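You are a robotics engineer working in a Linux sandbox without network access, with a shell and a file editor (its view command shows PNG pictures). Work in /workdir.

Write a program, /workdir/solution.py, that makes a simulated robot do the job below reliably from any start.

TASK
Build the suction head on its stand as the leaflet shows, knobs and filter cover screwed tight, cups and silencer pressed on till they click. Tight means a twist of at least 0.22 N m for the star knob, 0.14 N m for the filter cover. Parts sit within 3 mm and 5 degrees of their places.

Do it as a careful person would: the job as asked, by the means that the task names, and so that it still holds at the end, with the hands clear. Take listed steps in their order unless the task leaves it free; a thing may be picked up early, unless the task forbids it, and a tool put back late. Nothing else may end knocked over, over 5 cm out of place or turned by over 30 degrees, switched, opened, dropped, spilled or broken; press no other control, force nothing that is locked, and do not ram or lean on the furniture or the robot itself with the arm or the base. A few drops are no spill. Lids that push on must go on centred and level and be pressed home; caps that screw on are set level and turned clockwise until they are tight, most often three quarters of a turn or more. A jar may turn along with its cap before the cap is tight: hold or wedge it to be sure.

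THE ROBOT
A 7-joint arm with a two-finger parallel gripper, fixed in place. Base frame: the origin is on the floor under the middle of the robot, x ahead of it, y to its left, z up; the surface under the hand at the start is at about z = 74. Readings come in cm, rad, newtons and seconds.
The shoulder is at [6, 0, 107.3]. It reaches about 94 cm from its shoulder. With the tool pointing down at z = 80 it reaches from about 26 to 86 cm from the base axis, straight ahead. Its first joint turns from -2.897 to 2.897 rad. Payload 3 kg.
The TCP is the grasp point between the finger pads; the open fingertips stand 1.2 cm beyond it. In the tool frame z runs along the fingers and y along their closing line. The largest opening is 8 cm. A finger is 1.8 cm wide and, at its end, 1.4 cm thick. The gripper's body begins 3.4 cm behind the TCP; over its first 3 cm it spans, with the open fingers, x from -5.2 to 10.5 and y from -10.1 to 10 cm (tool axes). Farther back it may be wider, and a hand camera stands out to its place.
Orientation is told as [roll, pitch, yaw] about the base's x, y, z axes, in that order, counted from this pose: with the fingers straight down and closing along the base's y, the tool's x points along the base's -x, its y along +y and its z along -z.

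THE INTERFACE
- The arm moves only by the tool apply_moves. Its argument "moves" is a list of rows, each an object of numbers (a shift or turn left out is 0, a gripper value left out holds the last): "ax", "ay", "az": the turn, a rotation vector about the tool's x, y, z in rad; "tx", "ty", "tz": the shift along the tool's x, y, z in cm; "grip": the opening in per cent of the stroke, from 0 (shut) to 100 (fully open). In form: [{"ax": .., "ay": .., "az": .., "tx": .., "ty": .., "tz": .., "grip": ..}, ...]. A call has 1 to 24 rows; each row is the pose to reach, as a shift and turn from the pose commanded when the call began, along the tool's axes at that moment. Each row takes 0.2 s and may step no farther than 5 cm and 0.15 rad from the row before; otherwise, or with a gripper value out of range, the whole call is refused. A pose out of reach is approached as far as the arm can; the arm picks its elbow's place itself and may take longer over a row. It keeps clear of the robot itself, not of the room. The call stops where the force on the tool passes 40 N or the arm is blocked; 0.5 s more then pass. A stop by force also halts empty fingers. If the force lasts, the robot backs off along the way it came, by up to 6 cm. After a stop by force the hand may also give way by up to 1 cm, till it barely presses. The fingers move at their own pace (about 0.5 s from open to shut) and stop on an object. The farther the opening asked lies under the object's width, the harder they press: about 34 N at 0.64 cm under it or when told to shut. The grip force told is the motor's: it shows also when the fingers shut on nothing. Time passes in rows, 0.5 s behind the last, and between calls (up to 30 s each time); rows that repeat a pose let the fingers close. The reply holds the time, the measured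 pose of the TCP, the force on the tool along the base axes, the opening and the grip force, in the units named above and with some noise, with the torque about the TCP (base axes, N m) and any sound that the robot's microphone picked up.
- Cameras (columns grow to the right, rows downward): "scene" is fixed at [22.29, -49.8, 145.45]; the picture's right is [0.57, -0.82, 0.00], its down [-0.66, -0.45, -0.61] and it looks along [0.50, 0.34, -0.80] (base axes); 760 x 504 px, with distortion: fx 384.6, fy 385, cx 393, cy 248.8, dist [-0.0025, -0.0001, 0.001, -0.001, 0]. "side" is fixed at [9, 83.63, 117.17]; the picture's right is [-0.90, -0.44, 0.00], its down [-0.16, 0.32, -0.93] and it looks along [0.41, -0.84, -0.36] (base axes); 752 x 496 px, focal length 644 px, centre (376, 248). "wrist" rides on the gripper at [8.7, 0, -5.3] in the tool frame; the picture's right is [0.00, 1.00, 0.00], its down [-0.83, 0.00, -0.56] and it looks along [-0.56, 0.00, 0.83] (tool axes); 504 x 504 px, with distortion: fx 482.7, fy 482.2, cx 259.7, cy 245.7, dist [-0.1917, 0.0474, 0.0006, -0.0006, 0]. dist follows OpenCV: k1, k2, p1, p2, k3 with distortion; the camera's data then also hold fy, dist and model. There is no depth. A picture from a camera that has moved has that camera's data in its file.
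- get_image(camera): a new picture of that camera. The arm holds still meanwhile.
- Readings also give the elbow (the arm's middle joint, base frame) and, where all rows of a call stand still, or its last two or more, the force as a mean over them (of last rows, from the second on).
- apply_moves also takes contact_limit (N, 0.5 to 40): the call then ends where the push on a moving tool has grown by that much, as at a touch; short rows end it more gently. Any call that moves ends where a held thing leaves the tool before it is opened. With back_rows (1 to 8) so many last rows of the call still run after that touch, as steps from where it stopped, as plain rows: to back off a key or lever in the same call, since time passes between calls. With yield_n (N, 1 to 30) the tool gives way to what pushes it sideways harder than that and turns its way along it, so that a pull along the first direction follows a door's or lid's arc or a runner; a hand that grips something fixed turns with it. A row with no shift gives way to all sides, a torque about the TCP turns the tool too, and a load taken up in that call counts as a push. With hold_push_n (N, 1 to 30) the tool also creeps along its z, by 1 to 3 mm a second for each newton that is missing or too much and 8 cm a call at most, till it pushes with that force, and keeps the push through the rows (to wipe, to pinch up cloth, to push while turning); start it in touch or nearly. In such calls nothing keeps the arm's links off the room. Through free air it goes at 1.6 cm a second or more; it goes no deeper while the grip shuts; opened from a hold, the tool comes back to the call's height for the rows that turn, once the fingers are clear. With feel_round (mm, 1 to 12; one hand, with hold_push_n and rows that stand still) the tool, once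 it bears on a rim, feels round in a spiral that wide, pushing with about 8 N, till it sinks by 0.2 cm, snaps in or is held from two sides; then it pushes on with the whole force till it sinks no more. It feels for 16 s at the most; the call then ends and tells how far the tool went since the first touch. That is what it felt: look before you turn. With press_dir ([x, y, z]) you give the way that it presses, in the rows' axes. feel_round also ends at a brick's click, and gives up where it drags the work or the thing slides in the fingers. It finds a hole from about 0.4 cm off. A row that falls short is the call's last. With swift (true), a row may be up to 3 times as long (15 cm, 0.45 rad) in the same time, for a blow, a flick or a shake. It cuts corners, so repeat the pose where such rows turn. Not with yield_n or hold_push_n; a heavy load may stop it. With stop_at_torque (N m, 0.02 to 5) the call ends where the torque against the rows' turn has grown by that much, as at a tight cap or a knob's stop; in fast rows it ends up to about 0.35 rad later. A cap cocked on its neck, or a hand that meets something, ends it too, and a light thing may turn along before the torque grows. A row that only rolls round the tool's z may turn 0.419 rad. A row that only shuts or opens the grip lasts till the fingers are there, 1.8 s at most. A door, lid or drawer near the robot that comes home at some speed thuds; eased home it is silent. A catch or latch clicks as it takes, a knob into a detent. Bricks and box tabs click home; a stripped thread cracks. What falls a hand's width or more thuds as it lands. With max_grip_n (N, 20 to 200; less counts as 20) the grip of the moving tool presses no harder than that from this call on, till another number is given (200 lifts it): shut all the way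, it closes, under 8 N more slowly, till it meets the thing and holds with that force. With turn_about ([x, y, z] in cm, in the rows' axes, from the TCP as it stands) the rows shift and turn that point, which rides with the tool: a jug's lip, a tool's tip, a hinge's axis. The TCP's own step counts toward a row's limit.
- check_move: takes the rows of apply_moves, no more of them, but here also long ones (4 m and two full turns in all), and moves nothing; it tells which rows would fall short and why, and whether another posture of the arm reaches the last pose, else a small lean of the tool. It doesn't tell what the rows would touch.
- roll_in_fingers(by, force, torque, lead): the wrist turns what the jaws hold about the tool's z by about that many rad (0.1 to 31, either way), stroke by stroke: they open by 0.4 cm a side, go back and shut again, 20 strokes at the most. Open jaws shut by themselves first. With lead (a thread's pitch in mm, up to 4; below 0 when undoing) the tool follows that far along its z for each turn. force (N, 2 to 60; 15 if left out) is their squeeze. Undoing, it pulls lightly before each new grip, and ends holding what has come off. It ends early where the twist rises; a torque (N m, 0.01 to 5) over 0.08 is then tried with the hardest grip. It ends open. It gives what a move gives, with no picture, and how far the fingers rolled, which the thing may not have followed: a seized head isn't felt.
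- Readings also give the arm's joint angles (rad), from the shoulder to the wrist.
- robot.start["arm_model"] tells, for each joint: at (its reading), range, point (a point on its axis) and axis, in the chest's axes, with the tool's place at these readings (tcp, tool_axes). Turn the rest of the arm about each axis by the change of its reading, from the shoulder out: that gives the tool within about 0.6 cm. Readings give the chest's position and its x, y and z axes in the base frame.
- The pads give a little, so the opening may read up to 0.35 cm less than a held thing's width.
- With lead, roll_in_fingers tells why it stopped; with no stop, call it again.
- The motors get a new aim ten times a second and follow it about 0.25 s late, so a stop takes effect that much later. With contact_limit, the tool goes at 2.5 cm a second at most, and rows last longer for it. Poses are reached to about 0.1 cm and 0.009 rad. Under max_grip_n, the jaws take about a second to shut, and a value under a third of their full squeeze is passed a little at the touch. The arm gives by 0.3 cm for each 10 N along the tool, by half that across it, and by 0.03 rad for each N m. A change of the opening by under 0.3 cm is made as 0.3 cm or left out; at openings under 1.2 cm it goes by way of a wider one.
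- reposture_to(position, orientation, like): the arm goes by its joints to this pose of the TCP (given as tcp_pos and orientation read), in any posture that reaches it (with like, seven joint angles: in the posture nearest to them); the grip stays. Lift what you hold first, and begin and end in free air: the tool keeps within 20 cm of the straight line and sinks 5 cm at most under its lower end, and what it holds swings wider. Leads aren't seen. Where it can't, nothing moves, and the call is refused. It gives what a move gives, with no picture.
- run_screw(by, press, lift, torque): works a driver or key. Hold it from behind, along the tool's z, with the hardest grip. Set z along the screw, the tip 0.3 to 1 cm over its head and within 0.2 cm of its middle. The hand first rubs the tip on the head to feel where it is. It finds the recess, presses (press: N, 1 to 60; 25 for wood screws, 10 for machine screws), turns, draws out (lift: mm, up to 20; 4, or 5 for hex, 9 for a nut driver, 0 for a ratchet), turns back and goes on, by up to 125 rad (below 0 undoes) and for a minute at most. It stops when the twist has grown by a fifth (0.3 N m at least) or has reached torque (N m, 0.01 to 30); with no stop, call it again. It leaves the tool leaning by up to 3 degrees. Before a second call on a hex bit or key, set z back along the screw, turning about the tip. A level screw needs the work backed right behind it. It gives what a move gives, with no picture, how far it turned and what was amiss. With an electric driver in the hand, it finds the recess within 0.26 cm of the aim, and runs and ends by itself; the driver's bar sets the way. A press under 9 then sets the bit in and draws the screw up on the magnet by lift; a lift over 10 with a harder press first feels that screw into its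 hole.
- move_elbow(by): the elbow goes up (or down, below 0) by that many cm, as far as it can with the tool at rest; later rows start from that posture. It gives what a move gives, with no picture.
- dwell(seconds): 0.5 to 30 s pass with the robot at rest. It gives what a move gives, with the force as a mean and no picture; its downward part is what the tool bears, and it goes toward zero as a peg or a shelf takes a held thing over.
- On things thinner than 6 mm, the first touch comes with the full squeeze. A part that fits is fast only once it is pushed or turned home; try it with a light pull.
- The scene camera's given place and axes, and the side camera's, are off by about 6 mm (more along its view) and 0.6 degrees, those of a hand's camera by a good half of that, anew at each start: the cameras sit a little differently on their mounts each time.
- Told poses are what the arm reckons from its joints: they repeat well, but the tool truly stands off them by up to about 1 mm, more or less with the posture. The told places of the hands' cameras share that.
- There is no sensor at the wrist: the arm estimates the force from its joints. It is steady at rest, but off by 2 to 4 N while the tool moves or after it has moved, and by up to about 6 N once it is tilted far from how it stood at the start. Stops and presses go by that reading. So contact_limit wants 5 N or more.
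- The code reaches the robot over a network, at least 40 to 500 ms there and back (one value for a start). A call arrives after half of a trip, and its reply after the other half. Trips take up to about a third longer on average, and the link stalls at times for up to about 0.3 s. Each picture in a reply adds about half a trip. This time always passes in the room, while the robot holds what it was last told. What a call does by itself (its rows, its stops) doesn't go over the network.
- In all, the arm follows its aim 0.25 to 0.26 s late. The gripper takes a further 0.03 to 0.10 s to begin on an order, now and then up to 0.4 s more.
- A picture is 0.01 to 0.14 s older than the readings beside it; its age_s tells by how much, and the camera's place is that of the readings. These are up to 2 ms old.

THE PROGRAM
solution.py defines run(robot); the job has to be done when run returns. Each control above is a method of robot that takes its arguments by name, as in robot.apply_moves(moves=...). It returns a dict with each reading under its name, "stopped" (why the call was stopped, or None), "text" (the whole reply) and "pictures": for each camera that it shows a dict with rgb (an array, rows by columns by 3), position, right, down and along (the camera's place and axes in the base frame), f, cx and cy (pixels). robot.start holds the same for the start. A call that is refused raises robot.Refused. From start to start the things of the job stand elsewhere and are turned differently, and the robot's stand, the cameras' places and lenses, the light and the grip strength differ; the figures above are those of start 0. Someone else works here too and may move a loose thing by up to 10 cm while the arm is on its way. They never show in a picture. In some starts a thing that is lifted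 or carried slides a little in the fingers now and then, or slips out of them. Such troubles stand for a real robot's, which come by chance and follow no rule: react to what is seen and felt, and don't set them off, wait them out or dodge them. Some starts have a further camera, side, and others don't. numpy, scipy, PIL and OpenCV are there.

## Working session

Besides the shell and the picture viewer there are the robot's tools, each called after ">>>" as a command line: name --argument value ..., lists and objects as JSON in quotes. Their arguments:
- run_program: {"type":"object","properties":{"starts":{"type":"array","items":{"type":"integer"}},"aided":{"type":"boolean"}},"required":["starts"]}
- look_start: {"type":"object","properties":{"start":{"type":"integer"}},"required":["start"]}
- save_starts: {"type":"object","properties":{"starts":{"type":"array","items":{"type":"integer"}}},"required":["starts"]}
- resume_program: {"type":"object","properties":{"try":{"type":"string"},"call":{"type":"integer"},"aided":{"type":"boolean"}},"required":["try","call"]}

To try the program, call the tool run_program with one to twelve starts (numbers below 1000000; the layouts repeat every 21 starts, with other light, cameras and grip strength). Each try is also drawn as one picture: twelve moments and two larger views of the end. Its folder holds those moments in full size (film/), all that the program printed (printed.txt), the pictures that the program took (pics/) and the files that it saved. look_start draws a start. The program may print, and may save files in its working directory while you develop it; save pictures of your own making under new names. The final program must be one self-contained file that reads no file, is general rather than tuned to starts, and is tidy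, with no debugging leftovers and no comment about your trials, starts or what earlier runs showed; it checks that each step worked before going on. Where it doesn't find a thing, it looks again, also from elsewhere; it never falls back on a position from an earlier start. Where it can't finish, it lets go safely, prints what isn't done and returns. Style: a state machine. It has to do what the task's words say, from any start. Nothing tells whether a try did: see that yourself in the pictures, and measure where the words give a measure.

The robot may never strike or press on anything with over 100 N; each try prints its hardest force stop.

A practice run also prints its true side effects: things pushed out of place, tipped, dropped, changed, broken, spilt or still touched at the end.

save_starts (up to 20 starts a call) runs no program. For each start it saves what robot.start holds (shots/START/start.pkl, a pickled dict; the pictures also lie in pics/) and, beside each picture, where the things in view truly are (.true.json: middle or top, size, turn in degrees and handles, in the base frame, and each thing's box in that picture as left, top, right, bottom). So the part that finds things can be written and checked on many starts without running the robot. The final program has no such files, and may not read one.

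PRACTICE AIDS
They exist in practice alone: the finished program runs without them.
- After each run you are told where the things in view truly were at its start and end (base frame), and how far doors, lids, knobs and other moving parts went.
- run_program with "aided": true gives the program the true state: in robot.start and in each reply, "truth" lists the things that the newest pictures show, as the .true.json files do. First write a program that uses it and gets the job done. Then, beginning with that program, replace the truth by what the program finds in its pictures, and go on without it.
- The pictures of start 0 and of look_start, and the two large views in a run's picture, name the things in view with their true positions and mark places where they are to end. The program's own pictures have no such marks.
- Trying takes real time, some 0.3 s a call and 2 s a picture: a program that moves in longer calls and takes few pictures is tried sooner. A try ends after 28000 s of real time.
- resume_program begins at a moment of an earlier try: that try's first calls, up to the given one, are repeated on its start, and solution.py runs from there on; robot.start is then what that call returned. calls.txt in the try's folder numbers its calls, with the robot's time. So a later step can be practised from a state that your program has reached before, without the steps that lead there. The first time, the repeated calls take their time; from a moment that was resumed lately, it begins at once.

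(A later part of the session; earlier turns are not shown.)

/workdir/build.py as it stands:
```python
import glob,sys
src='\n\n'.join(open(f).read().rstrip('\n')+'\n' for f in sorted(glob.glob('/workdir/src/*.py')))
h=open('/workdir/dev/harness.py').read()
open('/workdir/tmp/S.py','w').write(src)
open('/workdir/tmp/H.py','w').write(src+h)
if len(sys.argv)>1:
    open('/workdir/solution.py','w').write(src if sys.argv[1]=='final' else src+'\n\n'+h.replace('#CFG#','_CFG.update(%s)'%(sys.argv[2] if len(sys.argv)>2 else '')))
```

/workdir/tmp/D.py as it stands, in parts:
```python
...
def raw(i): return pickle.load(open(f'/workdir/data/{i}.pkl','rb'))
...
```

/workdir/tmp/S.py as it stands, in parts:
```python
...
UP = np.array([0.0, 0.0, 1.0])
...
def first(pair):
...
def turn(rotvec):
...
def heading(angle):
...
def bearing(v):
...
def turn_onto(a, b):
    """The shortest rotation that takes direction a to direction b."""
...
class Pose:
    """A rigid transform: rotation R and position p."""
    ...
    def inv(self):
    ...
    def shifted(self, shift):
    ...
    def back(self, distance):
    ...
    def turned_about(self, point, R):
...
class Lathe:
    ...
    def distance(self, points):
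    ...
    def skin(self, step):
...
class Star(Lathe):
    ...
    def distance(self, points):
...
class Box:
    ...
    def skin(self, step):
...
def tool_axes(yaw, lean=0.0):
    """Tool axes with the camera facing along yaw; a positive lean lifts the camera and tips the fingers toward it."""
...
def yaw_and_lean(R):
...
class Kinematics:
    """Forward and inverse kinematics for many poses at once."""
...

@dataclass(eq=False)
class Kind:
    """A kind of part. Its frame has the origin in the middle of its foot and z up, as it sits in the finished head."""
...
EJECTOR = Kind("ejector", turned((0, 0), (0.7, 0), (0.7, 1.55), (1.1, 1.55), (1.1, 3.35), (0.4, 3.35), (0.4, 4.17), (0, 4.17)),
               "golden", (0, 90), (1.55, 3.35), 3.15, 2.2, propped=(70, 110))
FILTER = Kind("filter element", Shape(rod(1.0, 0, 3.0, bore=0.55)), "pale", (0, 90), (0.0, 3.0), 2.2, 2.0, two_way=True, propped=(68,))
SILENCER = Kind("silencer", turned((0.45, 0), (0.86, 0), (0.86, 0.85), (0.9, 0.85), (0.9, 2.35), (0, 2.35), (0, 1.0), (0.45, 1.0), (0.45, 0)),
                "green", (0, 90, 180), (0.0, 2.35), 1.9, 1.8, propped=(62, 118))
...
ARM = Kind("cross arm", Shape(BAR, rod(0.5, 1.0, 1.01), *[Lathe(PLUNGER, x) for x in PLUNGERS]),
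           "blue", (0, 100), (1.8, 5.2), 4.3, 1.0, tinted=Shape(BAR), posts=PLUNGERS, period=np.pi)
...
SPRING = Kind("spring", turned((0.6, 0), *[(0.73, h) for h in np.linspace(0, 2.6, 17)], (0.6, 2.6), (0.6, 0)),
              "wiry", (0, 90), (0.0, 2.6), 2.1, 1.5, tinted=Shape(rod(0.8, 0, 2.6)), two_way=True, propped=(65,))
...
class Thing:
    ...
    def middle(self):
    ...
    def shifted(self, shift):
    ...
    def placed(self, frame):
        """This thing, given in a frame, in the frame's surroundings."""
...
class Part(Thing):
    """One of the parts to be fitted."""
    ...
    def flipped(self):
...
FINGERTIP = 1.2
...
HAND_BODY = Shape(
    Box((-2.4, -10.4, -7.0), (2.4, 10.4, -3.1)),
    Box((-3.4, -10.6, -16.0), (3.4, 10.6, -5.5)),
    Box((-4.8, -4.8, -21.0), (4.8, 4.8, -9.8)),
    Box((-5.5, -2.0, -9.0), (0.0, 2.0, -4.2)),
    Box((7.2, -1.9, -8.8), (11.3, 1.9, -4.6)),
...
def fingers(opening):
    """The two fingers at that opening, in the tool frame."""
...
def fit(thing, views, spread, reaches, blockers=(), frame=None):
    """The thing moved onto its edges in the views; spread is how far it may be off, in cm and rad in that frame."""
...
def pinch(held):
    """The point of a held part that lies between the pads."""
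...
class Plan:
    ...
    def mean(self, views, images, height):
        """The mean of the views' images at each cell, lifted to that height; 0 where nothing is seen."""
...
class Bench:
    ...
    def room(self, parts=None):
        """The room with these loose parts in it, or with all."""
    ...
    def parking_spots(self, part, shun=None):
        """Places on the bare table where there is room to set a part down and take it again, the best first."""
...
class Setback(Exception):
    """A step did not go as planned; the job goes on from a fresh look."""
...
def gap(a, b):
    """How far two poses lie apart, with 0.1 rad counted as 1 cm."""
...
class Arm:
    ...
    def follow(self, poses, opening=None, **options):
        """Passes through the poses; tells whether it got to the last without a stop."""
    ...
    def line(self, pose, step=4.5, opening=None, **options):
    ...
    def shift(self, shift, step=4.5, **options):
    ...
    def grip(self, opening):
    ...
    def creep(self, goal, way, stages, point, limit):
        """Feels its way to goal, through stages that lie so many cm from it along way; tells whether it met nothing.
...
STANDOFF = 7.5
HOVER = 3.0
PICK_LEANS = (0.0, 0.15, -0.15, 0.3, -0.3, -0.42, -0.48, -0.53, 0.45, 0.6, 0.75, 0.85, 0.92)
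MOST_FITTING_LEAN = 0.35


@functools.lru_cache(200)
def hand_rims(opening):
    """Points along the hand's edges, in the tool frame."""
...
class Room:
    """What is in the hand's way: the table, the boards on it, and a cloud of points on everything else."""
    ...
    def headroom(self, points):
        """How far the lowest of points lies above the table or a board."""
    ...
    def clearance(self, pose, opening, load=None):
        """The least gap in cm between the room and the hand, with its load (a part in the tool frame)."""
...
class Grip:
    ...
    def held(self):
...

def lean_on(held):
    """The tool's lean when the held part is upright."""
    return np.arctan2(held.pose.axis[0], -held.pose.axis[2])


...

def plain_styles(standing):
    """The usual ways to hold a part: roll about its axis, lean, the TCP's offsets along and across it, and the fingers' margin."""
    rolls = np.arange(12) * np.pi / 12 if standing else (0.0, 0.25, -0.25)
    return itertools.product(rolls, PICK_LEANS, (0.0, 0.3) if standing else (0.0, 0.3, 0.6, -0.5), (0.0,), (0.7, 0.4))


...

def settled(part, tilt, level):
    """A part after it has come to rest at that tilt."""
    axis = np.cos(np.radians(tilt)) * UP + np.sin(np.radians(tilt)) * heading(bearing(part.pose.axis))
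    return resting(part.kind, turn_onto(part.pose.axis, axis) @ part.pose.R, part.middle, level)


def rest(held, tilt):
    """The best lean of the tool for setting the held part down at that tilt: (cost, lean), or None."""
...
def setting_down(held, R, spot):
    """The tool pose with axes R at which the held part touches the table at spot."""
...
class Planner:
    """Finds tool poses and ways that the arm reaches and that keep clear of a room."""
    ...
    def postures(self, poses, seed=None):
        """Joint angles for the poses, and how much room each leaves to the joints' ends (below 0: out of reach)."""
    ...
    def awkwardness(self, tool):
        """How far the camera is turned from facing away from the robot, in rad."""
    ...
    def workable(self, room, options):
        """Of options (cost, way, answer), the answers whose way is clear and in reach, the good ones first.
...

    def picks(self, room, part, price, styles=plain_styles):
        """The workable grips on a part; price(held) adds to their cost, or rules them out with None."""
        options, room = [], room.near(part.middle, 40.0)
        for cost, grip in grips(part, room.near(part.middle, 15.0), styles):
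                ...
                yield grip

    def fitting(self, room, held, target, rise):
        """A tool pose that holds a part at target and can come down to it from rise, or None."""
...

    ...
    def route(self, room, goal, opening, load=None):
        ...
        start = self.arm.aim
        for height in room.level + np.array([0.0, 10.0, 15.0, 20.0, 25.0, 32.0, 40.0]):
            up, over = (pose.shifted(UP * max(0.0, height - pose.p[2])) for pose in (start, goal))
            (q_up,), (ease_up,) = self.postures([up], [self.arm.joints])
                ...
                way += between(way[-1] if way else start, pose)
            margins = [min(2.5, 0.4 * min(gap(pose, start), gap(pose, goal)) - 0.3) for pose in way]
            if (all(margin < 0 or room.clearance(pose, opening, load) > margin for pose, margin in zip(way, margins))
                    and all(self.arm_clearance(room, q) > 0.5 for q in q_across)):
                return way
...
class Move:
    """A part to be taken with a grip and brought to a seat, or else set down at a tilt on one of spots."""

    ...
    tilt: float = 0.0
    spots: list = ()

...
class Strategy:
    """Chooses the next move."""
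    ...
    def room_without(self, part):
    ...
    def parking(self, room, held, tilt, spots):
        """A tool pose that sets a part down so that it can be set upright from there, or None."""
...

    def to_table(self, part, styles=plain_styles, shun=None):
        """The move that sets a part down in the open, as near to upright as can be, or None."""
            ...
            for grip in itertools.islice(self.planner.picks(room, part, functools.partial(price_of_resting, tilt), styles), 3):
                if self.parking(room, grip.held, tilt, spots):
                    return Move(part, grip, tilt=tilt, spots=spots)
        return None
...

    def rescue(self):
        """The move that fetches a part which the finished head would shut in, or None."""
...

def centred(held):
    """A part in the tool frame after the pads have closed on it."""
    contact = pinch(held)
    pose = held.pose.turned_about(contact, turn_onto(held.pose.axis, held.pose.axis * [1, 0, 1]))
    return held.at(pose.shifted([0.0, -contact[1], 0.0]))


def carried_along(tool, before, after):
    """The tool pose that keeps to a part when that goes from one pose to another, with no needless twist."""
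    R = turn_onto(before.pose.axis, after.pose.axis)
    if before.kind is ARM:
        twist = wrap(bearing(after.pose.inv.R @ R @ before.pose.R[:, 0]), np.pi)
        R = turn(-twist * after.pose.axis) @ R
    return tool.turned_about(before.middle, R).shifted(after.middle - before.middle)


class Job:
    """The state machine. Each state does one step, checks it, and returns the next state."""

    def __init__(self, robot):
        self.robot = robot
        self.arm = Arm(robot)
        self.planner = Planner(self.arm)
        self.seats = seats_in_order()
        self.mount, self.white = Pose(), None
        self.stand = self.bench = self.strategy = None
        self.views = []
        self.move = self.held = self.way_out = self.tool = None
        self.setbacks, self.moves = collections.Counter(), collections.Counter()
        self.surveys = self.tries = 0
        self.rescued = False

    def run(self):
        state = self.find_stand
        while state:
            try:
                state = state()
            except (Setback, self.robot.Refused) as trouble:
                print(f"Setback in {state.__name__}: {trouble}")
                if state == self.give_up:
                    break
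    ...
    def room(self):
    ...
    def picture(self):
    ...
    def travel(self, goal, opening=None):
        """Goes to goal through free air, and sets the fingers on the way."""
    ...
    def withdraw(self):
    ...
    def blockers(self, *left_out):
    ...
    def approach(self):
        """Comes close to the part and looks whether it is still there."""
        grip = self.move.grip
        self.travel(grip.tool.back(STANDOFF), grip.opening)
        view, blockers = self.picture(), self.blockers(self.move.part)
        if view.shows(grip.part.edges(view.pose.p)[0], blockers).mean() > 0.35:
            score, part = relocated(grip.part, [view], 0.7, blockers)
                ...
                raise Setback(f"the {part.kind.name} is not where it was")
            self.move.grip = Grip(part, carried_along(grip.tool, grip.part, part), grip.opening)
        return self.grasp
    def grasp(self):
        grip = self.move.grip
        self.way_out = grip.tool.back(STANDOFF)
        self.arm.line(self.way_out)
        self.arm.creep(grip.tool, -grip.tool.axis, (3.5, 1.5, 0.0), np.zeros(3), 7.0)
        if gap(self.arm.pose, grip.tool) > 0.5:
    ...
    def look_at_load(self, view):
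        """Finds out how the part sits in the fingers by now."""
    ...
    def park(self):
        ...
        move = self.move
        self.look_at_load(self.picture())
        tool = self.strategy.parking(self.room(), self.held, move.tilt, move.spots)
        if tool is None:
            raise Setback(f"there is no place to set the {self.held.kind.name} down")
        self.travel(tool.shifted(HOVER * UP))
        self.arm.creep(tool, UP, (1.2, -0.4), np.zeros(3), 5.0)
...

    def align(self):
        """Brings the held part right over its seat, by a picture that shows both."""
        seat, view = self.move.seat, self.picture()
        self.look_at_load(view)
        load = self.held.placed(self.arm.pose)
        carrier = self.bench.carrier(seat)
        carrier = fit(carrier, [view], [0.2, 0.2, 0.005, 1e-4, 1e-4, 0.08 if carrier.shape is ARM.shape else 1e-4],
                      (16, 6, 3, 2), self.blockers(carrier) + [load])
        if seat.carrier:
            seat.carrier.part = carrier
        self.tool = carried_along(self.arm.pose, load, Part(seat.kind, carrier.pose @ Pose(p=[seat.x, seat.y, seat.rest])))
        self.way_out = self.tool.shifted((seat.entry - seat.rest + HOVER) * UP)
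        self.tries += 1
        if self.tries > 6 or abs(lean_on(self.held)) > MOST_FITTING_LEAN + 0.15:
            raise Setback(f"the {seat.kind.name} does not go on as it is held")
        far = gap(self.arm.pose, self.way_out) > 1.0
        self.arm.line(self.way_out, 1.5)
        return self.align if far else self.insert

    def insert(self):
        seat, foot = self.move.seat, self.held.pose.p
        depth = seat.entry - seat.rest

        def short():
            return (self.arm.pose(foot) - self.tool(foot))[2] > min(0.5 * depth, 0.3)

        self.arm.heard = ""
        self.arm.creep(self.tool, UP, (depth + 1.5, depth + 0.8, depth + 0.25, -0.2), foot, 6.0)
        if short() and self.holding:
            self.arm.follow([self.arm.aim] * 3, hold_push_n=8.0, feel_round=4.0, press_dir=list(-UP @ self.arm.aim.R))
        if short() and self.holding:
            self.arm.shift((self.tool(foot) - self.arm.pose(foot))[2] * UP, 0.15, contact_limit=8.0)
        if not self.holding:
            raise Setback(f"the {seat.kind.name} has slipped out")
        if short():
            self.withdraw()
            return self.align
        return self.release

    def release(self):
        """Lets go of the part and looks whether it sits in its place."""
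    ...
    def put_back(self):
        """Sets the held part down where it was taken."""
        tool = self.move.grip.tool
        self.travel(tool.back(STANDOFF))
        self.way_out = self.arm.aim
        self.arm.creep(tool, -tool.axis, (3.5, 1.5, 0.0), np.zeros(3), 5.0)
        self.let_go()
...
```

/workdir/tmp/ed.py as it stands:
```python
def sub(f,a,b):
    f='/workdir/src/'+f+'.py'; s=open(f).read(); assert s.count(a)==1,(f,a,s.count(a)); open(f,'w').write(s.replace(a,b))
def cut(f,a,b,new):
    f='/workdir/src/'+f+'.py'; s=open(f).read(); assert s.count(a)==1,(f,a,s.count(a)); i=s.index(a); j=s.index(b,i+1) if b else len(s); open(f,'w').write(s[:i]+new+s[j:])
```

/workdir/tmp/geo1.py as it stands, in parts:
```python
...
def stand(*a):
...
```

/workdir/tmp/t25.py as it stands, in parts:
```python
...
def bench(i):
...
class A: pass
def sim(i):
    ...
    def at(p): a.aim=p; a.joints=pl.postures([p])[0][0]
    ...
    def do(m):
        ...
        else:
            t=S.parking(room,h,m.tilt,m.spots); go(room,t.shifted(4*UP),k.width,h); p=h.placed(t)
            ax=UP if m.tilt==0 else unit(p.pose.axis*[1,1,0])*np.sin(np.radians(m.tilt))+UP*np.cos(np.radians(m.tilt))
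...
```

```bash
cd /workdir; python3 - <<'E'
import sys; sys.path.insert(0,'tmp')
from ed import *
cut('g_job','    def align(self):','    def release(self):','''    def align(self):
        """Brings the held part right over its seat, by a picture that shows both; after a miss it aims a little aside."""
        seat, view = self.move.seat, self.picture()
        self.look_at_load(view)
        load = self.held.placed(self.arm.pose)
        carrier = self.bench.carrier(seat)
        loose = carrier.shape is ARM.shape
        carrier = fit(carrier, [view], [0.1, 0.1, 0.005, 1e-4, 1e-4, 0.04 if loose else 1e-4],
                      (10, 5, 3, 2) if loose else (5, 3, 2), self.blockers(carrier) + [load])
        if seat.carrier:
            seat.carrier.part = carrier
        aside = 0.05 * self.misses * heading(2.4 * self.misses)
        target = Part(seat.kind, carrier.pose @ Pose(p=aside + [seat.x, seat.y, seat.rest]))
        self.tool = carried_along(self.arm.pose, load, target)
        self.way_out = self.tool.shifted((seat.entry - seat.rest + HOVER) * UP)
        self.tries += 1
        if self.tries > 8 or abs(lean_on(self.held)) > MOST_FITTING_LEAN + 0.15:
            raise Setback(f"the {seat.kind.name} does not go on as it is held")
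        far = gap(self.arm.pose, self.way_out) > 1.0
        self.arm.line(self.way_out, 1.5)
        return self.align if far else self.insert

    def insert(self):
        """Lowers the part into its seat. A cross arm that meets something swivels in the fingers, so it is looked at."""
        seat, arm = self.move.seat, self.arm
        depth, target = seat.entry - seat.rest, self.tool(self.held.pose.p)

        def height():
            return (arm.pose(self.held.pose.p) - target)[2]

        arm.heard, allowed = "", 0.45 if seat.kind is ARM else min(0.5 * depth, 0.3)
        arm.creep(self.tool, UP, (depth + 1.5, depth + 0.8, depth + 0.25, -0.2), self.held.pose.p, 6.0)
        if self.holding and seat.kind is ARM:
            self.look_at_load(self.picture())
        elif self.holding and height() > allowed:
            arm.follow([arm.aim] * 3, hold_push_n=8.0, feel_round=4.0, press_dir=list(-UP @ arm.aim.R))
            if height() > allowed:
                arm.shift(-height() * UP, 0.15, contact_limit=8.0)
        if not self.holding:
            raise Setback(f"the {seat.kind.name} has slipped out")
        if height() > allowed:
            self.misses += 1
            self.withdraw()
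            return self.align
        return self.release

''')
sub('g_job','''        self.tries = 0
        return self.align''','''        self.tries = self.misses = 0
        return self.align''')
sub('g_job','self.surveys = self.tries = 0','self.surveys = self.tries = self.misses = 0')
sub('g_job','''        self.look_at_load(self.picture())
        tool = self.strategy.parking(self.room(), self.held, move.tilt, move.spots)
        if tool is None:
            raise Setback(f"there is no place to set the {self.held.kind.name} down")
''','''        spot = move.grip.held.placed(move.down).middle * [1, 1, 0] + self.bench.level * UP
        tool = setting_down(self.held, move.down.R, spot)
''')
sub('f_plan','''                if self.parking(room, grip.held, tilt, spots):
                    return Move(part, grip, tilt=tilt, spots=spots)''','''                down = self.parking(room, grip.held, tilt, spots)
                if down:
                    return Move(part, grip, tilt=tilt, down=down)''')
sub('f_plan','''or else set down at a tilt on one of spots."""''','''or else set down at a tilt, with the tool at down."""''')
sub('f_plan','''    spots: list = ()''','''    down: Pose = None''')
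sub('f_plan','''        for height in room.level + np.array([0.0, 10.0, 15.0, 20.0, 25.0, 32.0, 40.0]):
''','''        for margin, height in itertools.product((2.5, 1.0, 0.2), room.level + np.array([0, 10, 15, 20, 25, 32, 40])):
''')
sub('f_plan','''            margins = [min(2.5, 0.4 * min(gap(pose, start), gap(pose, goal)) - 0.3) for pose in way]
            if (all(margin < 0 or room.clearance(pose, opening, load) > margin for pose, margin in zip(way, margins))
''','''            needs = [min(margin, 0.4 * min(gap(pose, start), gap(pose, goal)) - 0.3) for pose in way]
            if (all(need < 0 or room.clearance(pose, opening, load) > need for pose, need in zip(way, needs))
''')
E
sed -i 's/t=S.parking(room,h,m.tilt,m.spots)/t=m.down/' tmp/t25.py
python3 build.py; cd tmp; python3 u7.py 3 18 20 11
```

```text
(no output)
```

View /workdir/tmp/o.png

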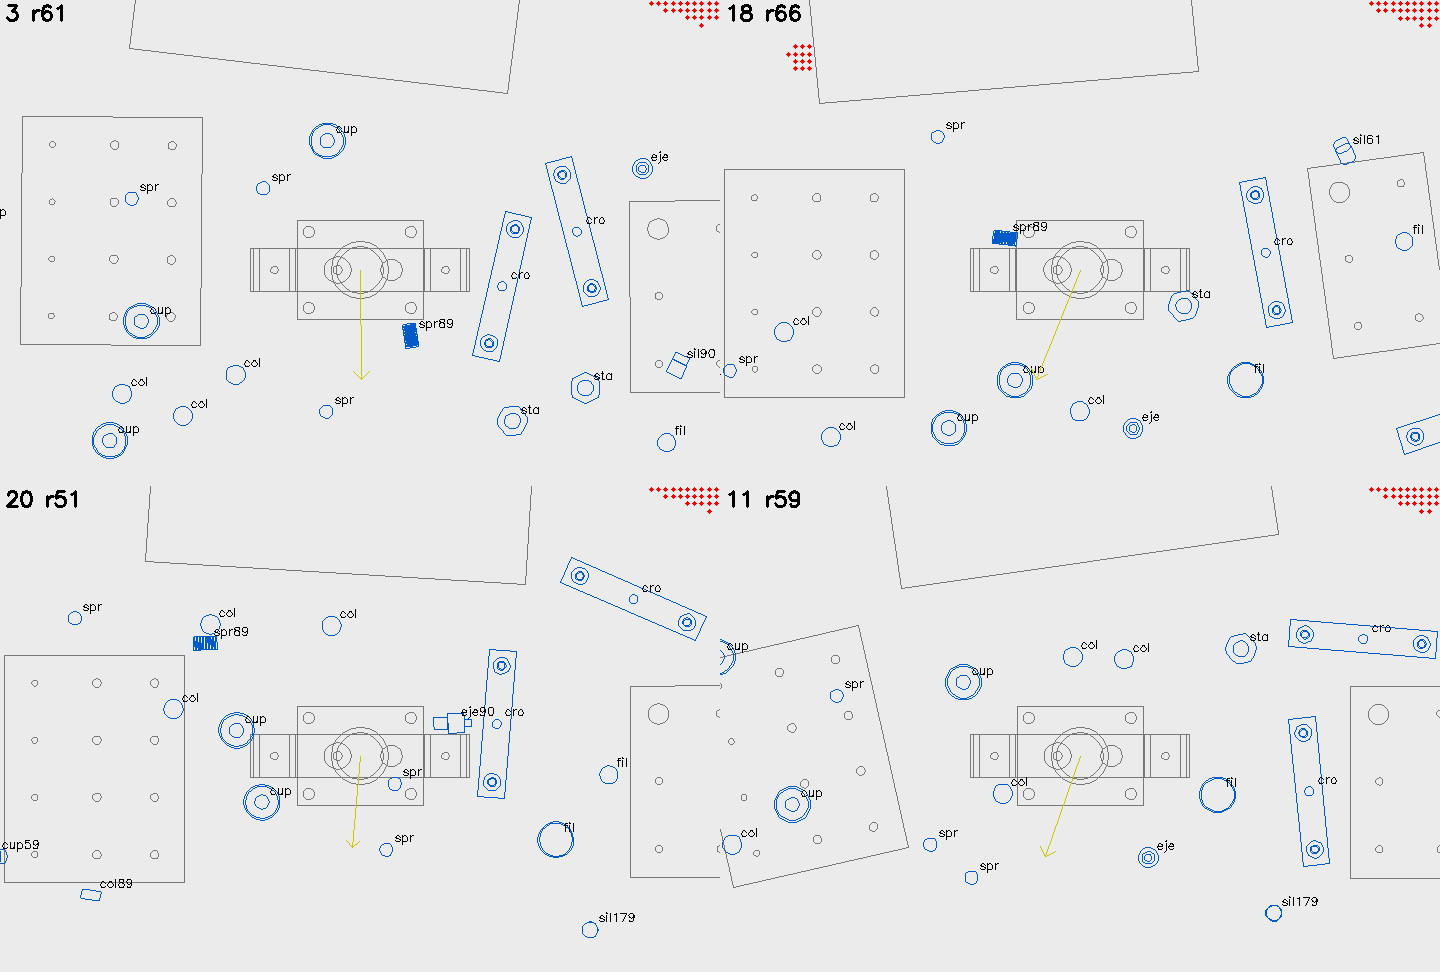

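```bash
cd /workdir; python3 - <<'E'
import sys; sys.path.insert(0,'tmp')
from ed import *
cut('f_plan','@dataclass\nclass Grip:','def lean_on(','''def centred(held):
    """A part in the tool frame after the pads have closed on it."""
    contact = pinch(held)
    pose = held.pose.turned_about(contact, turn_onto(held.pose.axis, held.pose.axis * [1, 0, 1]))
    return held.at(pose.shifted([0.0, -contact[1], 0.0]))


@dataclass
class Grip:
    """A way to take a part; the hand comes and goes at slant to its own axis."""

    part: Part
    tool: Pose
    opening: float
    slant: float = 0.0

    @functools.cached_property
    def held(self):
        return centred(self.part.placed(self.tool.inv))

    @property
    def out(self):
        return self.tool.R @ [np.sin(self.slant), 0.0, -np.cos(self.slant)]

    @property
    def standoff(self):
        return self.tool.shifted(STANDOFF * self.out)

    @property
    def way(self):
        poses = [self.tool.shifted(distance * self.out + 0.15 * UP) for distance in (2.0, 4.5, STANDOFF)]
        return [(self.tool, self.opening, None)] + [(pose, self.opening, self.held) for pose in poses]

    @property
    def contact(self):
        """The length over which the pads bear on the part."""
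        held, kind = self.held, self.part.kind
        x, _, z = (pinch(held) + np.outer(np.linspace(*kind.band, 40) - kind.hold, held.pose.axis)).T
        return ((np.abs(x) < 0.75) & (z > -0.7) & (z < FINGERTIP - 0.1)).mean() * np.ptp(kind.band)

    @property
    def play(self):
        """How far the open hand stays from the part itself."""
        own = self.part.placed(self.tool.inv).skin()
        return min(HAND_BODY.distance(own).min(), fingers(self.opening).distance(own).min())


''')
cut('f_plan','def plain_styles(standing):','def settled(','''def styled_grip(part, post, room, yaw, roll, lean, along, across, margin, slant):
    """A grip with the hand clear of the table: (cost, grip).

    yaw counts from the part's axis and roll is about it; along and across shift the TCP; margin is the fingers' play."""
    kind, axis = part.kind, part.pose.axis
    R = turn(axis * roll) @ tool_axes(bearing(axis) + yaw, lean)
    skew, foot = abs(axis @ R[:, 1]), part.pose([post, 0.0, 0.0])
    reach = max(kind.hold + along, 2 * kind.shape.middle[2] - kind.hold - along)
    opening = round(kind.width * np.sqrt(1 - skew ** 2) + 2 * skew * reach + 2 * margin, 1)
    tool = Pose(R, foot + (kind.hold + along) * axis + across * np.cross(R[:, 1], axis))
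    tool = tool.shifted(UP * max(0.0, 0.15 - room.headroom(tool(hand_rims(opening)))))
    nearest = foot + axis * (axis @ (tool.p - foot))
    grip = Grip(part, tool.shifted(R[:, 1] * (R[:, 1] @ (nearest - tool.p))), opening, slant)
    return 0.8 * abs(along) + abs(across + slant) + 2.0 * (max(0.0, 1.0 - grip.contact) + 0.7 - margin + abs(R[2, 1]) + skew), grip


def handles(part):
    """The part with each end that may count as its top, and each place at which it can be taken."""
    ends = [end for end in (part, part.flipped()) if end.pose.axis[2] > -0.99] if part.kind.two_way else [part]
    return list(itertools.product(ends, part.kind.posts))


def plain_grips(part, room):
    """The usual ways to close the pads on a part: (cost, grip)."""
    if abs(part.pose.axis[2]) > 0.99:
        turns, alongs = [(0.0, roll) for roll in np.arange(24) * np.pi / 12], (0.0, 0.3)
    else:
        turns, alongs = itertools.product((0.0, np.pi), (0.0, 0.25, -0.25)), (0.0, 0.3, 0.6, -0.5)
    return [styled_grip(end, post, room, yaw, roll, lean, along, 0.0, margin, 0.0) for (yaw, roll), (end, post), lean, along, margin
            in itertools.product(turns, handles(part), PICK_LEANS, alongs, (0.7, 0.4))]


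''')
cut('f_plan','    def picks(self, room, part, price, styles=plain_styles):','    def fitting(','''    def cramped_grips(self, part, room):
        """Other ways, for a part that is hard to get at: the styles that come nearest to working are varied further."""
        standing, rng, near = abs(part.pose.axis[2]) > 0.99, np.random.default_rng(0), room.near(part.middle, 15.0)
        skew, roll = (0.0, np.pi) if standing else (MOST_SKEW * (part.kind in SLENDER), 0.35)
        low, high = np.array([[-skew, -roll, -0.6, -1.9, -0.9, 0.3, -1.2], [skew, roll, 1.05, 0.7, 0.9, 0.6, 1.2]])
        found = []
        for (end, post), side in itertools.product(handles(part)[:len(part.kind.posts)], [0.0] if standing else [0.0, np.pi]):
            styles, best = rng.uniform(low, high, (400, 7)), []
            for spread in np.geomspace(0.15, 0.02, 8):
                tried = [styled_grip(end, post, near, side + style[0], *style[1:]) for style in styles]
                ease = self.postures([pose for _, grip in tried for pose in (grip.tool, grip.standoff)])[1].reshape(-1, 2).min(1)
                bar = best[-1][0] if best else -np.inf
                for style, (cost, grip), spare in zip(styles, tried, ease):
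                    least = min(0.3 + 2.0 * spare, 0.3 + 0.5 * (grip.contact - LEAST_CONTACT), 0.3 + grip.out[2] - 0.2)
                    for step in grip.way:
                        least = min(least, room.clearance(*step)) if least - 0.05 * cost > bar else least
                    least = min(least, grip.play + 0.15) if least - 0.05 * cost > bar else least
                    best.append((least - 0.05 * cost, style, (cost, grip)))
                best = sorted(best, key=first, reverse=True)[:25]
                styles = np.clip([rng.normal(style, spread * (high - low)) for _, style, _ in best * 6], low, high)
            found += [option for _, _, option in best]
        return found

    def picks(self, room, part, price, cramped=False):
        """The workable grips on a part; price(held) adds to their cost, or rules them out with None."""
        options, room = [], room.near(part.middle, 40.0)
        for cost, grip in self.cramped_grips(part, room) if cramped else plain_grips(part, room.near(part.middle, 15.0)):
            extra = price(grip.held) if grip.contact > LEAST_CONTACT else None
            if extra is not None:
                options.append((cost + extra + 0.15 * self.awkwardness(grip.tool), grip.way, grip))
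        return (grip for grip in self.workable(room, options) if grip.play > 0.15)

''')
sub('f_plan','MOST_FITTING_LEAN = 0.35\n','MOST_FITTING_LEAN = 0.35\nLEAST_CONTACT = 0.5\nMOST_SKEW = 0.7                 # rad off square at which closing pads still swing a slender part into line\nSLENDER = (SPRING, EJECTOR, FILTER, SILENCER)\n')
cut('f_plan','    def to_table(self, part, styles=plain_styles, shun=None):','    def rescue(','''    def to_table(self, part, cramped=False, shun=None):
        """The move that sets a part down in the open, as near to upright as can be, or None."""
        room, spots = self.room_without(part), self.bench.parking_spots(part, shun)
        tilts = [tilt for tilt in part.kind.tilts if tilt < np.degrees(part.tilt) + 35]
        for tilt in tilts[-1:] if cramped else tilts:
            for grip in itertools.islice(self.planner.picks(room, part, functools.partial(price_of_resting, tilt), cramped), 3):
                down = self.parking(room, grip.held, tilt, spots)
                if down:
                    return Move(part, grip, tilt=tilt, down=down)
        return None

    def making_room(self, part, cramped):
        """The move that takes a neighbour out of the way to a part, or None."""
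        others = {other: Room(0.0, (), other.skin()) for other in self.bench.loose if other is not part}
        crowds = [[other for other, room in others.items() if min(room.clearance(*step) for step in grip.way) < 0.35]
                  for grip in itertools.islice(self.planner.picks(self.bench.room([]), part, lambda held: 0.0, cramped), 30)]
        for other in dict.fromkeys(itertools.chain(*sorted(crowds, key=len))):
            move = self.to_table(other, False, part.middle) or self.to_table(other, True, part.middle)
            if move:
                return move
        return None

    def freeing(self, parts):
        """The move that does most to bring one of the parts into the open, or None."""
        for cramped, plan, part in itertools.product((False, True), (self.to_table, self.making_room), parts):
            move = plan(part, cramped)
            if move:
                return move
        return None

''')
cut('g_job','def centred(held):','def carried_along(','')
sub('g_job','self.travel(grip.tool.back(STANDOFF), grip.opening)','self.travel(grip.standoff, grip.opening)')
sub('g_job','Grip(part, carried_along(grip.tool, grip.part, part), grip.opening)','Grip(part, carried_along(grip.tool, grip.part, part), grip.opening, grip.slant)')
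sub('g_job','''        self.way_out = grip.tool.back(STANDOFF)
        self.arm.line(self.way_out)
        self.arm.creep(grip.tool, -grip.tool.axis,''','''        self.way_out = grip.standoff
        self.arm.line(self.way_out)
        self.arm.creep(grip.tool, grip.out,''')
sub('g_job','''        tool = self.move.grip.tool
        self.travel(tool.back(STANDOFF))
        self.way_out = self.arm.aim
        self.arm.creep(tool, -tool.axis,''','''        grip = self.move.grip
        self.travel(grip.standoff)
        self.way_out = self.arm.aim
        self.arm.creep(grip.tool, grip.out,''')
E
python3 build.py; cd tmp; cat > v3.py <<'E'
from t25 import *
cases={3:('spring',(-7.3,-5.6)),18:('spring',(3.55,8.34)),20:('ejector',(3.64,-10.3)),-20:('spring',(-3.09,-3.86)),11:('collar',(-4.17,8.58)),8:('cross arm',(0.8,-14.4))}
for i in map(int,sys.argv[1:]):
    n,xy=cases[i]; B=bench(abs(i)); a=A(); a.robot=A(); a.robot.start=raw(abs(i))['start']; pl=Planner(a); S=Strategy(pl,B)
    p=min((p for p in B.loose if p.kind.name==n),key=lambda p:np.hypot(*(B.stand.pose.inv(p.middle)[:2]-xy)))
    for name,room in (('full',S.room_without(p)),('empty',B.room([]))):
        t0=time.time(); plain=list(itertools.islice(pl.picks(room,p,lambda h:0.),3)); t1=time.time(); room=room.near(p.middle,40)
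        G=pl.cramped_grips(p,room); print(i,n,name,'plain',len(plain),'%.0fs %.0fs'%(t1-t0,time.time()-t1))
        for c,g in G[::25]:
            print('   clear',np.array([room.clearance(*s) for s in g.way]),'ease',pl.postures([g.tool,g.standoff])[1],'contact %.2f play %.2f'%(g.contact,g.play),'yaw/lean',np.array(yaw_and_lean(B.stand.pose.R.T@g.tool.R)),'skew %.2f roll %.2f slant %.2f open %.1f'%(g.part.pose.axis@g.tool.R[:,1],g.tool.R[2,1],g.slant,g.opening),'rest',rest(g.held,min(p.kind.tilts,key=lambda t:abs(t-np.degrees(p.tilt)))),flush=True)
E
(python3 v3.py 3 18 20 > a.txt 2>&1 &  python3 v3.py -20 11 8 > b.txt 2>&1; wait); cat a.txt b.txt
```

```text
3 spring full plain 0 0s 6s
   clear [0.45 2.07 3.   3.  ] ease [0.18 0.17] contact 1.23 play 0.48 yaw/lean [-0.3  -0.33] skew 0.44 roll 0.01 slant 0.34 open 3.9 rest (np.float64(0.0), np.float64(-0.32920367320510335))
   clear [0.45 2.15 3.   3.  ] ease [0.16 0.26] contact 0.85 play 0.74 yaw/lean [2.9  0.35] skew -0.39 roll 0.05 slant 0.01 open 4.2 rest (np.float64(0.0), np.float64(0.32920367320510335))
3 spring empty plain 3 0s 5s
   clear [0.54 1.27 2.95 2.73] ease [0.38 0.39] contact 1.49 play 0.61 yaw/lean [ 0.02 -0.2 ] skew 0.13 roll 0.01 slant -0.38 open 3.0 rest (np.float64(0.0), np.float64(-0.19920367320510346))
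   clear [0.45 2.16 3.   3.  ] ease [0.09 0.13] contact 0.98 play 0.55 yaw/lean [-3.01  0.37] skew -0.02 roll 0.04 slant -0.27 open 2.6 rest (np.float64(0.0), np.float64(0.3692036732051034))
18 spring full plain 0 0s 8s
   clear [-0.45 -0.2   1.61  3.  ] ease [-0.05 -0.05] contact 0.00 play 3.26 yaw/lean [-2.41 -0.82] skew 0.63 roll -0.24 slant -0.35 open 5.4 rest (np.float64(0.0), np.float64(-0.5992036732051034))
   clear [0.05 0.08 0.88 2.67] ease [0.5  0.37] contact 0.00 play 0.84 yaw/lean [0.75 0.92] skew -0.64 roll -0.08 slant 0.04 open 4.8 rest (np.float64(0.0), np.float64(0.9892036732051035))
18 spring empty plain 0 0s 7s
   clear [-0.28  0.31  1.38  3.  ] ease [0.   0.03] contact 0.00 play 1.79 yaw/lean [-1.81 -0.67] skew 0.11 roll -0.34 slant -0.36 open 2.6 rest (np.float64(0.0), np.float64(-0.5992036732051034))
   clear [0.05 0.08 0.88 2.67] ease [0.5  0.37] contact 0.00 play 0.84 yaw/lean [0.75 0.92] skew -0.64 roll -0.08 slant 0.04 open 4.8 rest (np.float64(0.0), np.float64(0.9892036732051035))
20 ejector full plain 0 0s 8s
   clear [0.05 0.35 0.92 1.98] ease [0.81 0.81] contact 0.00 play 1.47 yaw/lean [-1.24  0.97] skew -0.29 roll 0.33 slant 0.01 open 5.1 rest (np.float64(0.0), np.float64(1.0507963267948965))
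   clear [0.13 0.35 0.77 1.83] ease [0.83 0.86] contact 0.00 play 1.91 yaw/lean [ 2.2 -0.7] skew 0.57 roll 0.14 slant -0.30 open 6.6 rest (np.float64(0.0), np.float64(-0.6007963267948966))
20 ejector empty plain 3 0s 6s
   clear [0.45 1.26 2.01 3.  ] ease [0.78 0.71] contact 1.12 play 1.03 yaw/lean [-1.26  0.87] skew -0.29 roll 0.00 slant -0.34 open 5.1 rest (np.float64(0.0), np.float64(0.8707963267948966))
   clear [0.22 0.08 0.78 1.47] ease [0.9  0.97] contact 0.00 play 1.56 yaw/lean [ 1.89 -0.63] skew 0.30 roll 0.09 slant -0.22 open 5.5 rest (np.float64(0.0), np.float64(-0.6007963267948966))
-20 spring full plain 0 2s 4s
   clear [0.06 0.05 0.22 0.76] ease [0.1  0.11] contact 0.72 play 0.47 yaw/lean [ 0.02 -0.31] skew -0.00 roll 0.00 slant -0.43 open 2.4 rest (np.float64(0.0), np.float64(-0.31))
-20 spring empty plain 0 1s 3s
   clear [0.06 0.05 0.22 0.76] ease [0.1  0.11] contact 0.72 play 0.47 yaw/lean [ 0.02 -0.31] skew -0.00 roll 0.00 slant -0.43 open 2.4 rest (np.float64(0.0), np.float64(-0.31))
11 collar full plain 0 0s 3s
   clear [0.07 1.74 3.   3.  ] ease [-0.05 -0.05] contact 0.00 play 0.70 yaw/lean [-0.34 -0.46] skew 0.00 roll 0.00 slant 0.48 open 3.3 rest (np.float64(0.0), np.float64(-0.46))
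11 collar empty plain 0 0s 3s
   clear [0.28 1.04 1.8  3.  ] ease [0.48 0.28] contact 0.33 play 0.48 yaw/lean [2.38 0.88] skew -0.00 roll -0.00 slant -0.09 open 3.1 rest (np.float64(0.0), np.float64(0.88))
8 cross arm full plain 3 1s 9s
   clear [0.89 1.65 1.63 3.  ] ease [0.63 0.58] contact 1.79 play 0.63 yaw/lean [ 0.68 -0.34] skew -0.00 roll -0.00 slant 0.22 open 2.2 rest (np.float64(0.0), np.float64(-0.34))
   clear [2.63 2.08 1.72 3.  ] ease [0.71 0.8 ] contact 1.70 play 0.64 yaw/lean [ 1.49 -0.03] skew -0.00 roll -0.00 slant 0.56 open 2.2 rest (np.float64(0.0), np.float64(-0.03))
8 cross arm empty plain 3 1s 7s
   clear [0.8  1.58 1.27 2.51] ease [0.67 0.6 ] contact 1.87 play 0.64 yaw/lean [ 0.72 -0.3 ] skew -0.00 roll -0.00 slant 0.16 open 2.2 rest (np.float64(0.0), np.float64(-0.3))
   clear [2.33 1.91 1.11 2.23] ease [0.72 0.83] contact 1.70 play 0.64 yaw/lean [1.48 0.07] skew -0.00 roll -0.00 slant 0.48 open 2.2 rest (np.float64(0.0), np.float64(0.07))
```

```bash
cd /workdir; python3 - <<'E'
import sys; sys.path.insert(0,'tmp')
from ed import *
cut('f_plan','''    @property
    def contact(self):''','''    @property
    def play(self):''','''    @functools.cached_property
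    def depths(self):
        """For each mm of the part's band, how far it lies inside the rim of the pads; the deepest first."""
        held, kind = self.held, self.part.kind
        x, _, z = (pinch(held) + np.outer(np.arange(*kind.band, 0.1) + 0.05 - kind.hold, held.pose.axis)).T
        return np.sort(np.min([0.75 - np.abs(x), z + 0.7, FINGERTIP - 0.1 - z], axis=0))[::-1]

    @property
    def bite(self):
        """Above 0 if the pads bear on enough of the part."""
        return self.depths[4]

''')
sub('f_plan','max(0.0, 1.0 - grip.contact)','max(0.0, 1.0 - 0.1 * (grip.depths > 0).sum())')
sub('f_plan','if grip.contact > LEAST_CONTACT else','if grip.bite > 0 else')
sub('f_plan','LEAST_CONTACT = 0.5\n','')
cut('f_plan','''                    least = min(0.3 + 2.0 * spare''','''                best = sorted(''','''                    merit = min(0.0, 2.0 * spare - 0.1) + min(0.0, 2.0 * grip.bite - 0.1) + min(0.0, grip.out[2] - 0.2) - 0.03 * cost
                    for step in grip.way:
                        merit += min(0.0, room.clearance(*step) - 0.42) if merit > bar else 0.0
                    merit += min(0.0, grip.play - 0.25) if merit > bar else 0.0
                    best.append((merit, style, (cost, grip)))
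''')
E
python3 build.py; cd tmp; sed -i 's/g.contact/g.bite/; s/contact %/bite %/' v3.py;  (python3 v3.py 3 18 20 > a.txt 2>&1 &  python3 v3.py -20 11 8 > b.txt 2>&1; wait); cat a.txt b.txt | sed 's/np.float64//g' | cut -c1-170
```

```text
3 spring full plain 0 0s 6s
   clear [0.45 2.03 3.   3.  ] ease [0.15 0.14] bite 0.20 play 0.73 yaw/lean [-0.27 -0.34] skew 0.41 roll 0.02 slant 0.39 open 4.3 rest ((0.0), (-0.33920367320510336))
   clear [0.43 1.45 3.   3.  ] ease [0.06 0.25] bite 0.21 play 0.41 yaw/lean [2.9 0.4] skew -0.39 roll 0.00 slant 0.45 open 3.5 rest ((0.0), (0.3992036732051034))
3 spring empty plain 3 0s 5s
   clear [0.45 2.32 3.   3.  ] ease [0.17 0.22] bite 0.21 play 0.62 yaw/lean [ 0.15 -0.34] skew 0.00 roll 0.01 slant 0.05 open 2.7 rest ((0.0), (-0.33920367320510336))
   clear [0.45 1.88 3.   3.  ] ease [0.07 0.24] bite 0.15 play 0.59 yaw/lean [3.12 0.38] skew -0.18 roll 0.03 slant 0.32 open 3.1 rest ((0.0), (0.3792036732051034))
18 spring full plain 0 0s 9s
   clear [-1.03  0.39  1.49  1.8 ] ease [-0.05 -0.05] bite -0.05 play 0.58 yaw/lean [-2.39 -0.52] skew 0.64 roll 0.07 slant 0.71 open 5.0 rest ((0.11249999999999999), (-0
   clear [-0.17  0.93  1.45  0.63] ease [0.53 0.37] bite 0.02 play 0.73 yaw/lean [0.85 0.88] skew -0.56 roll -0.02 slant -0.35 open 4.8 rest ((0.0), (0.8892036732051034))
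18 spring empty plain 0 0s 8s
   clear [-0.99  0.44  1.99  1.7 ] ease [-0.05 -0.05] bite -0.05 play 0.58 yaw/lean [-2.4  -0.52] skew 0.64 roll 0.07 slant 0.70 open 5.0 rest ((0.22499999999999998), (-0
   clear [-0.19  0.97  1.78  0.82] ease [0.55 0.38] bite 0.03 play 0.65 yaw/lean [0.82 0.84] skew -0.58 roll -0.01 slant -0.40 open 4.8 rest ((0.0), (0.8492036732051034))
20 ejector full plain 0 0s 8s
   clear [-0.16  0.44  0.48  1.25] ease [0.9  0.98] bite 0.08 play 1.45 yaw/lean [-0.98  0.46] skew -0.54 roll -0.06 slant 0.05 open 7.0 rest ((0.0), (0.42079632679489665
   clear [-0.07  0.84  0.68  1.83] ease [0.78 0.79] bite 0.04 play 0.93 yaw/lean [ 2.29 -0.54] skew 0.64 roll 0.12 slant -0.10 open 6.5 rest ((0.0), (-0.43079632679489666
20 ejector empty plain 3 0s 6s
   clear [0.45 1.17 1.95 2.88] ease [0.8  0.73] bite 0.37 play 0.99 yaw/lean [-1.28  0.84] skew -0.27 roll -0.00 slant -0.42 open 5.0 rest ((0.0), (0.8407963267948966))
   clear [-0.11  1.31  2.28  2.64] ease [0.77 0.76] bite 0.06 play 1.04 yaw/lean [ 2.29 -0.54] skew 0.64 roll 0.10 slant 0.63 open 6.8 rest ((0.0), (-0.45079632679489645)
-20 spring full plain 0 2s 4s
   clear [0.12 0.56 1.61 3.  ] ease [-0.05 -0.02] bite 0.04 play 0.47 yaw/lean [-3.1   0.35] skew -0.00 roll -0.00 slant 0.05 open 2.4 rest ((0.0), (0.35))
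-20 spring empty plain 0 1s 4s
   clear [0.12 1.28 3.   3.  ] ease [ 0.08 -0.05] bite 0.06 play 0.32 yaw/lean [ 0.02 -0.33] skew 0.00 roll 0.00 slant 0.49 open 2.1 rest ((0.0), (-0.33))
11 collar full plain 0 0s 3s
   clear [-0.23  0.38  1.12  2.64] ease [0.51 0.33] bite -0.08 play 0.33 yaw/lean [2.36 0.73] skew -0.00 roll -0.00 slant 0.06 open 2.8 rest ((0.0), (0.73))
11 collar empty plain 0 0s 3s
   clear [0.44 1.36 2.35 3.  ] ease [0.42 0.28] bite -0.10 play 0.33 yaw/lean [2.42 0.86] skew -0.00 roll -0.00 slant -0.30 open 2.8 rest ((0.0), (0.86))
8 cross arm full plain 3 1s 9s
   clear [0.82 1.66 1.86 2.7 ] ease [0.56 0.57] bite 0.61 play 0.63 yaw/lean [ 0.66 -0.49] skew -0.00 roll -0.00 slant 0.17 open 2.2 rest ((0.0), (-0.49))
   clear [2.71 2.15 1.99 2.68] ease [0.69 0.77] bite 0.44 play 0.62 yaw/lean [ 1.41 -0.27] skew -0.00 roll -0.00 slant 0.38 open 2.2 rest ((0.0), (-0.27))
8 cross arm empty plain 3 1s 7s
   clear [1.34 1.41 2.47 3.  ] ease [0.46 0.53] bite 0.26 play 0.62 yaw/lean [ 0.57 -0.5 ] skew -0.00 roll -0.00 slant 0.63 open 2.2 rest ((0.0), (-0.5))
   clear [3.   1.97 1.27 2.5 ] ease [0.42 0.41] bite 0.32 play 0.62 yaw/lean [-1.57  0.84] skew -0.00 roll 0.00 slant 0.36 open 2.2 rest ((0.0), (0.84))
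```

```bash
cd /workdir; python3 - <<'E'
import sys; sys.path.insert(0,'tmp')
from ed import *
cut('f_plan','''    skew, foot = abs(axis @ R[:, 1])''','''    tool = Pose(R, foot +''','''    skew, foot, opening = abs(axis @ R[:, 1]), part.pose([post, 0.0, 0.0]), round(kind.width + 2 * margin, 1)
''')
sub('f_plan','+ 0.7 - margin + abs(R[2, 1]) + skew)','+ abs(0.7 - margin) + abs(R[2, 1]) + skew)')
sub('f_plan','''        own = self.part.placed(self.tool.inv).skin()
''','''        own = self.tool.inv(np.vstack([self.part.skin() - distance * self.out for distance in (0.0, 1.0, 2.0)]))
''')
sub('f_plan','[skew, roll, 1.05, 0.7, 0.9, 0.6, 1.2]','[skew, roll, 1.05, 1.0, 0.9, 0.7 + skew, 1.2]')
sub('f_plan','[-skew, -roll, -0.6, -1.9','[-skew, -roll, -0.75, -2.4')
sub('f_plan','MOST_SKEW = 0.7 ','MOST_SKEW = 0.8 ')
E
python3 build.py; cd tmp; sed -i "s/,'rest',rest(g.held.*$/,'q',pl.postures([g.tool])[0][0],flush=True)/" v3.py; python3 -c "
from t25 import *
k=Kinematics(raw(20)['start']); print(k.low,k.high)";  (python3 v3.py 18 20 > a.txt 2>&1 &  python3 v3.py -20 11 > b.txt 2>&1; wait); cat a.txt b.txt | sed 's/np.float64//g' | cut -c1-200
```

```text
[-2.86 -1.73 -2.86  0.1  -2.86 -0.58 -3.65] [2.86 1.73 2.86 3.04 2.86 3.12 2.08]
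18 spring full plain 0 0s 8s
   clear [-0.75  0.4   1.54  1.35] ease [-0.05 -0.05] bite -0.03 play 0.09 yaw/lean [-2.39 -0.52] skew 0.64 roll 0.09 slant 0.79 open 3.4 q [ 0.66  0.83  0.08  1.65 -0.57  1.06 -3.55]
   clear [0.14 0.93 1.61 1.47] ease [0.53 0.43] bite 0.05 play 0.30 yaw/lean [0.85 0.88] skew -0.56 roll -0.01 slant -0.16 open 3.7 q [ 0.93  1.05 -0.17  1.33 -0.47  1.43 -0.6 ]
18 spring empty plain 0 0s 7s
   clear [-0.66  0.58  1.82  1.4 ] ease [-0.05 -0.05] bite -0.02 play 0.09 yaw/lean [-2.4  -0.52] skew 0.65 roll 0.06 slant 0.73 open 3.5 q [ 0.61  0.85  0.14  1.61 -0.58  1.11 -3.55]
   clear [0.22 1.27 1.49 0.36] ease [0.51 0.25] bite 0.05 play 0.42 yaw/lean [0.8  0.88] skew -0.60 roll -0.00 slant -0.32 open 4.3 q [ 0.92  1.07 -0.16  1.29 -0.45  1.47 -0.59]
20 ejector full plain 0 0s 8s
   clear [-0.11  0.48  0.67  1.54] ease [0.91 0.94] bite 0.16 play 0.13 yaw/lean [-1.03  0.6 ] skew -0.50 roll 0.11 slant -0.14 open 3.8 q [-0.55  0.67  0.13  1.97  0.38  1.    0.27]
   clear [-0.04  0.49  1.13  2.34] ease [0.82 0.83] bite 0.05 play 0.38 yaw/lean [ 2.25 -0.54] skew 0.61 roll 0.13 slant 0.09 open 4.8 q [-0.4   0.69  0.04  1.9   0.15  1.09 -2.68]
20 ejector empty plain 3 0s 6s
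   clear [0.43 1.23 2.09 3.  ] ease [0.81 0.73] bite 0.33 play 0.67 yaw/lean [-1.19  0.8 ] skew -0.35 roll 0.02 slant -0.42 open 4.6 q [-0.61  0.77  0.14  1.83  0.44  1.21  0.41]
   clear [-0.12  0.95  1.44  1.63] ease [0.83 0.77] bite 0.09 play 0.27 yaw/lean [ 2.22 -0.53] skew 0.59 roll 0.13 slant 0.85 open 4.4 q [-0.41  0.69  0.05  1.91  0.16  1.07 -2.67]
-20 spring full plain 0 2s 4s
   clear [0.   1.16 3.   3.  ] ease [-0.05 -0.05] bite 0.06 play 0.37 yaw/lean [-3.12  0.31] skew -0.00 roll -0.00 slant -0.43 open 2.2 q [-0.52  0.42  0.31  2.76  0.13 -0.33 -3.55]
-20 spring empty plain 0 1s 4s
   clear [0.14 0.91 2.59 3.  ] ease [0.09 0.03] bite 0.01 play 0.37 yaw/lean [ 0.01 -0.32] skew 0.00 roll 0.00 slant 0.21 open 2.2 q [-0.55  0.41  0.36  2.77  0.19 -0.33 -0.45]
11 collar full plain 0 0s 3s
   clear [0.13 0.13 1.27 2.41] ease [0.32 0.26] bite -0.25 play 0.43 yaw/lean [2.48 0.85] skew -0.00 roll -0.00 slant -0.19 open 3.0 q [ 1.32  0.57 -0.51  2.4  -2.4   0.5   0.05]
11 collar empty plain 0 0s 3s
   clear [0.16 0.58 1.14 2.89] ease [0.5  0.29] bite 0.02 play 0.48 yaw/lean [2.37 0.88] skew 0.00 roll -0.00 slant 0.14 open 3.1 q [ 1.37  0.59 -0.54  2.39 -2.2   0.52 -0.01]
```

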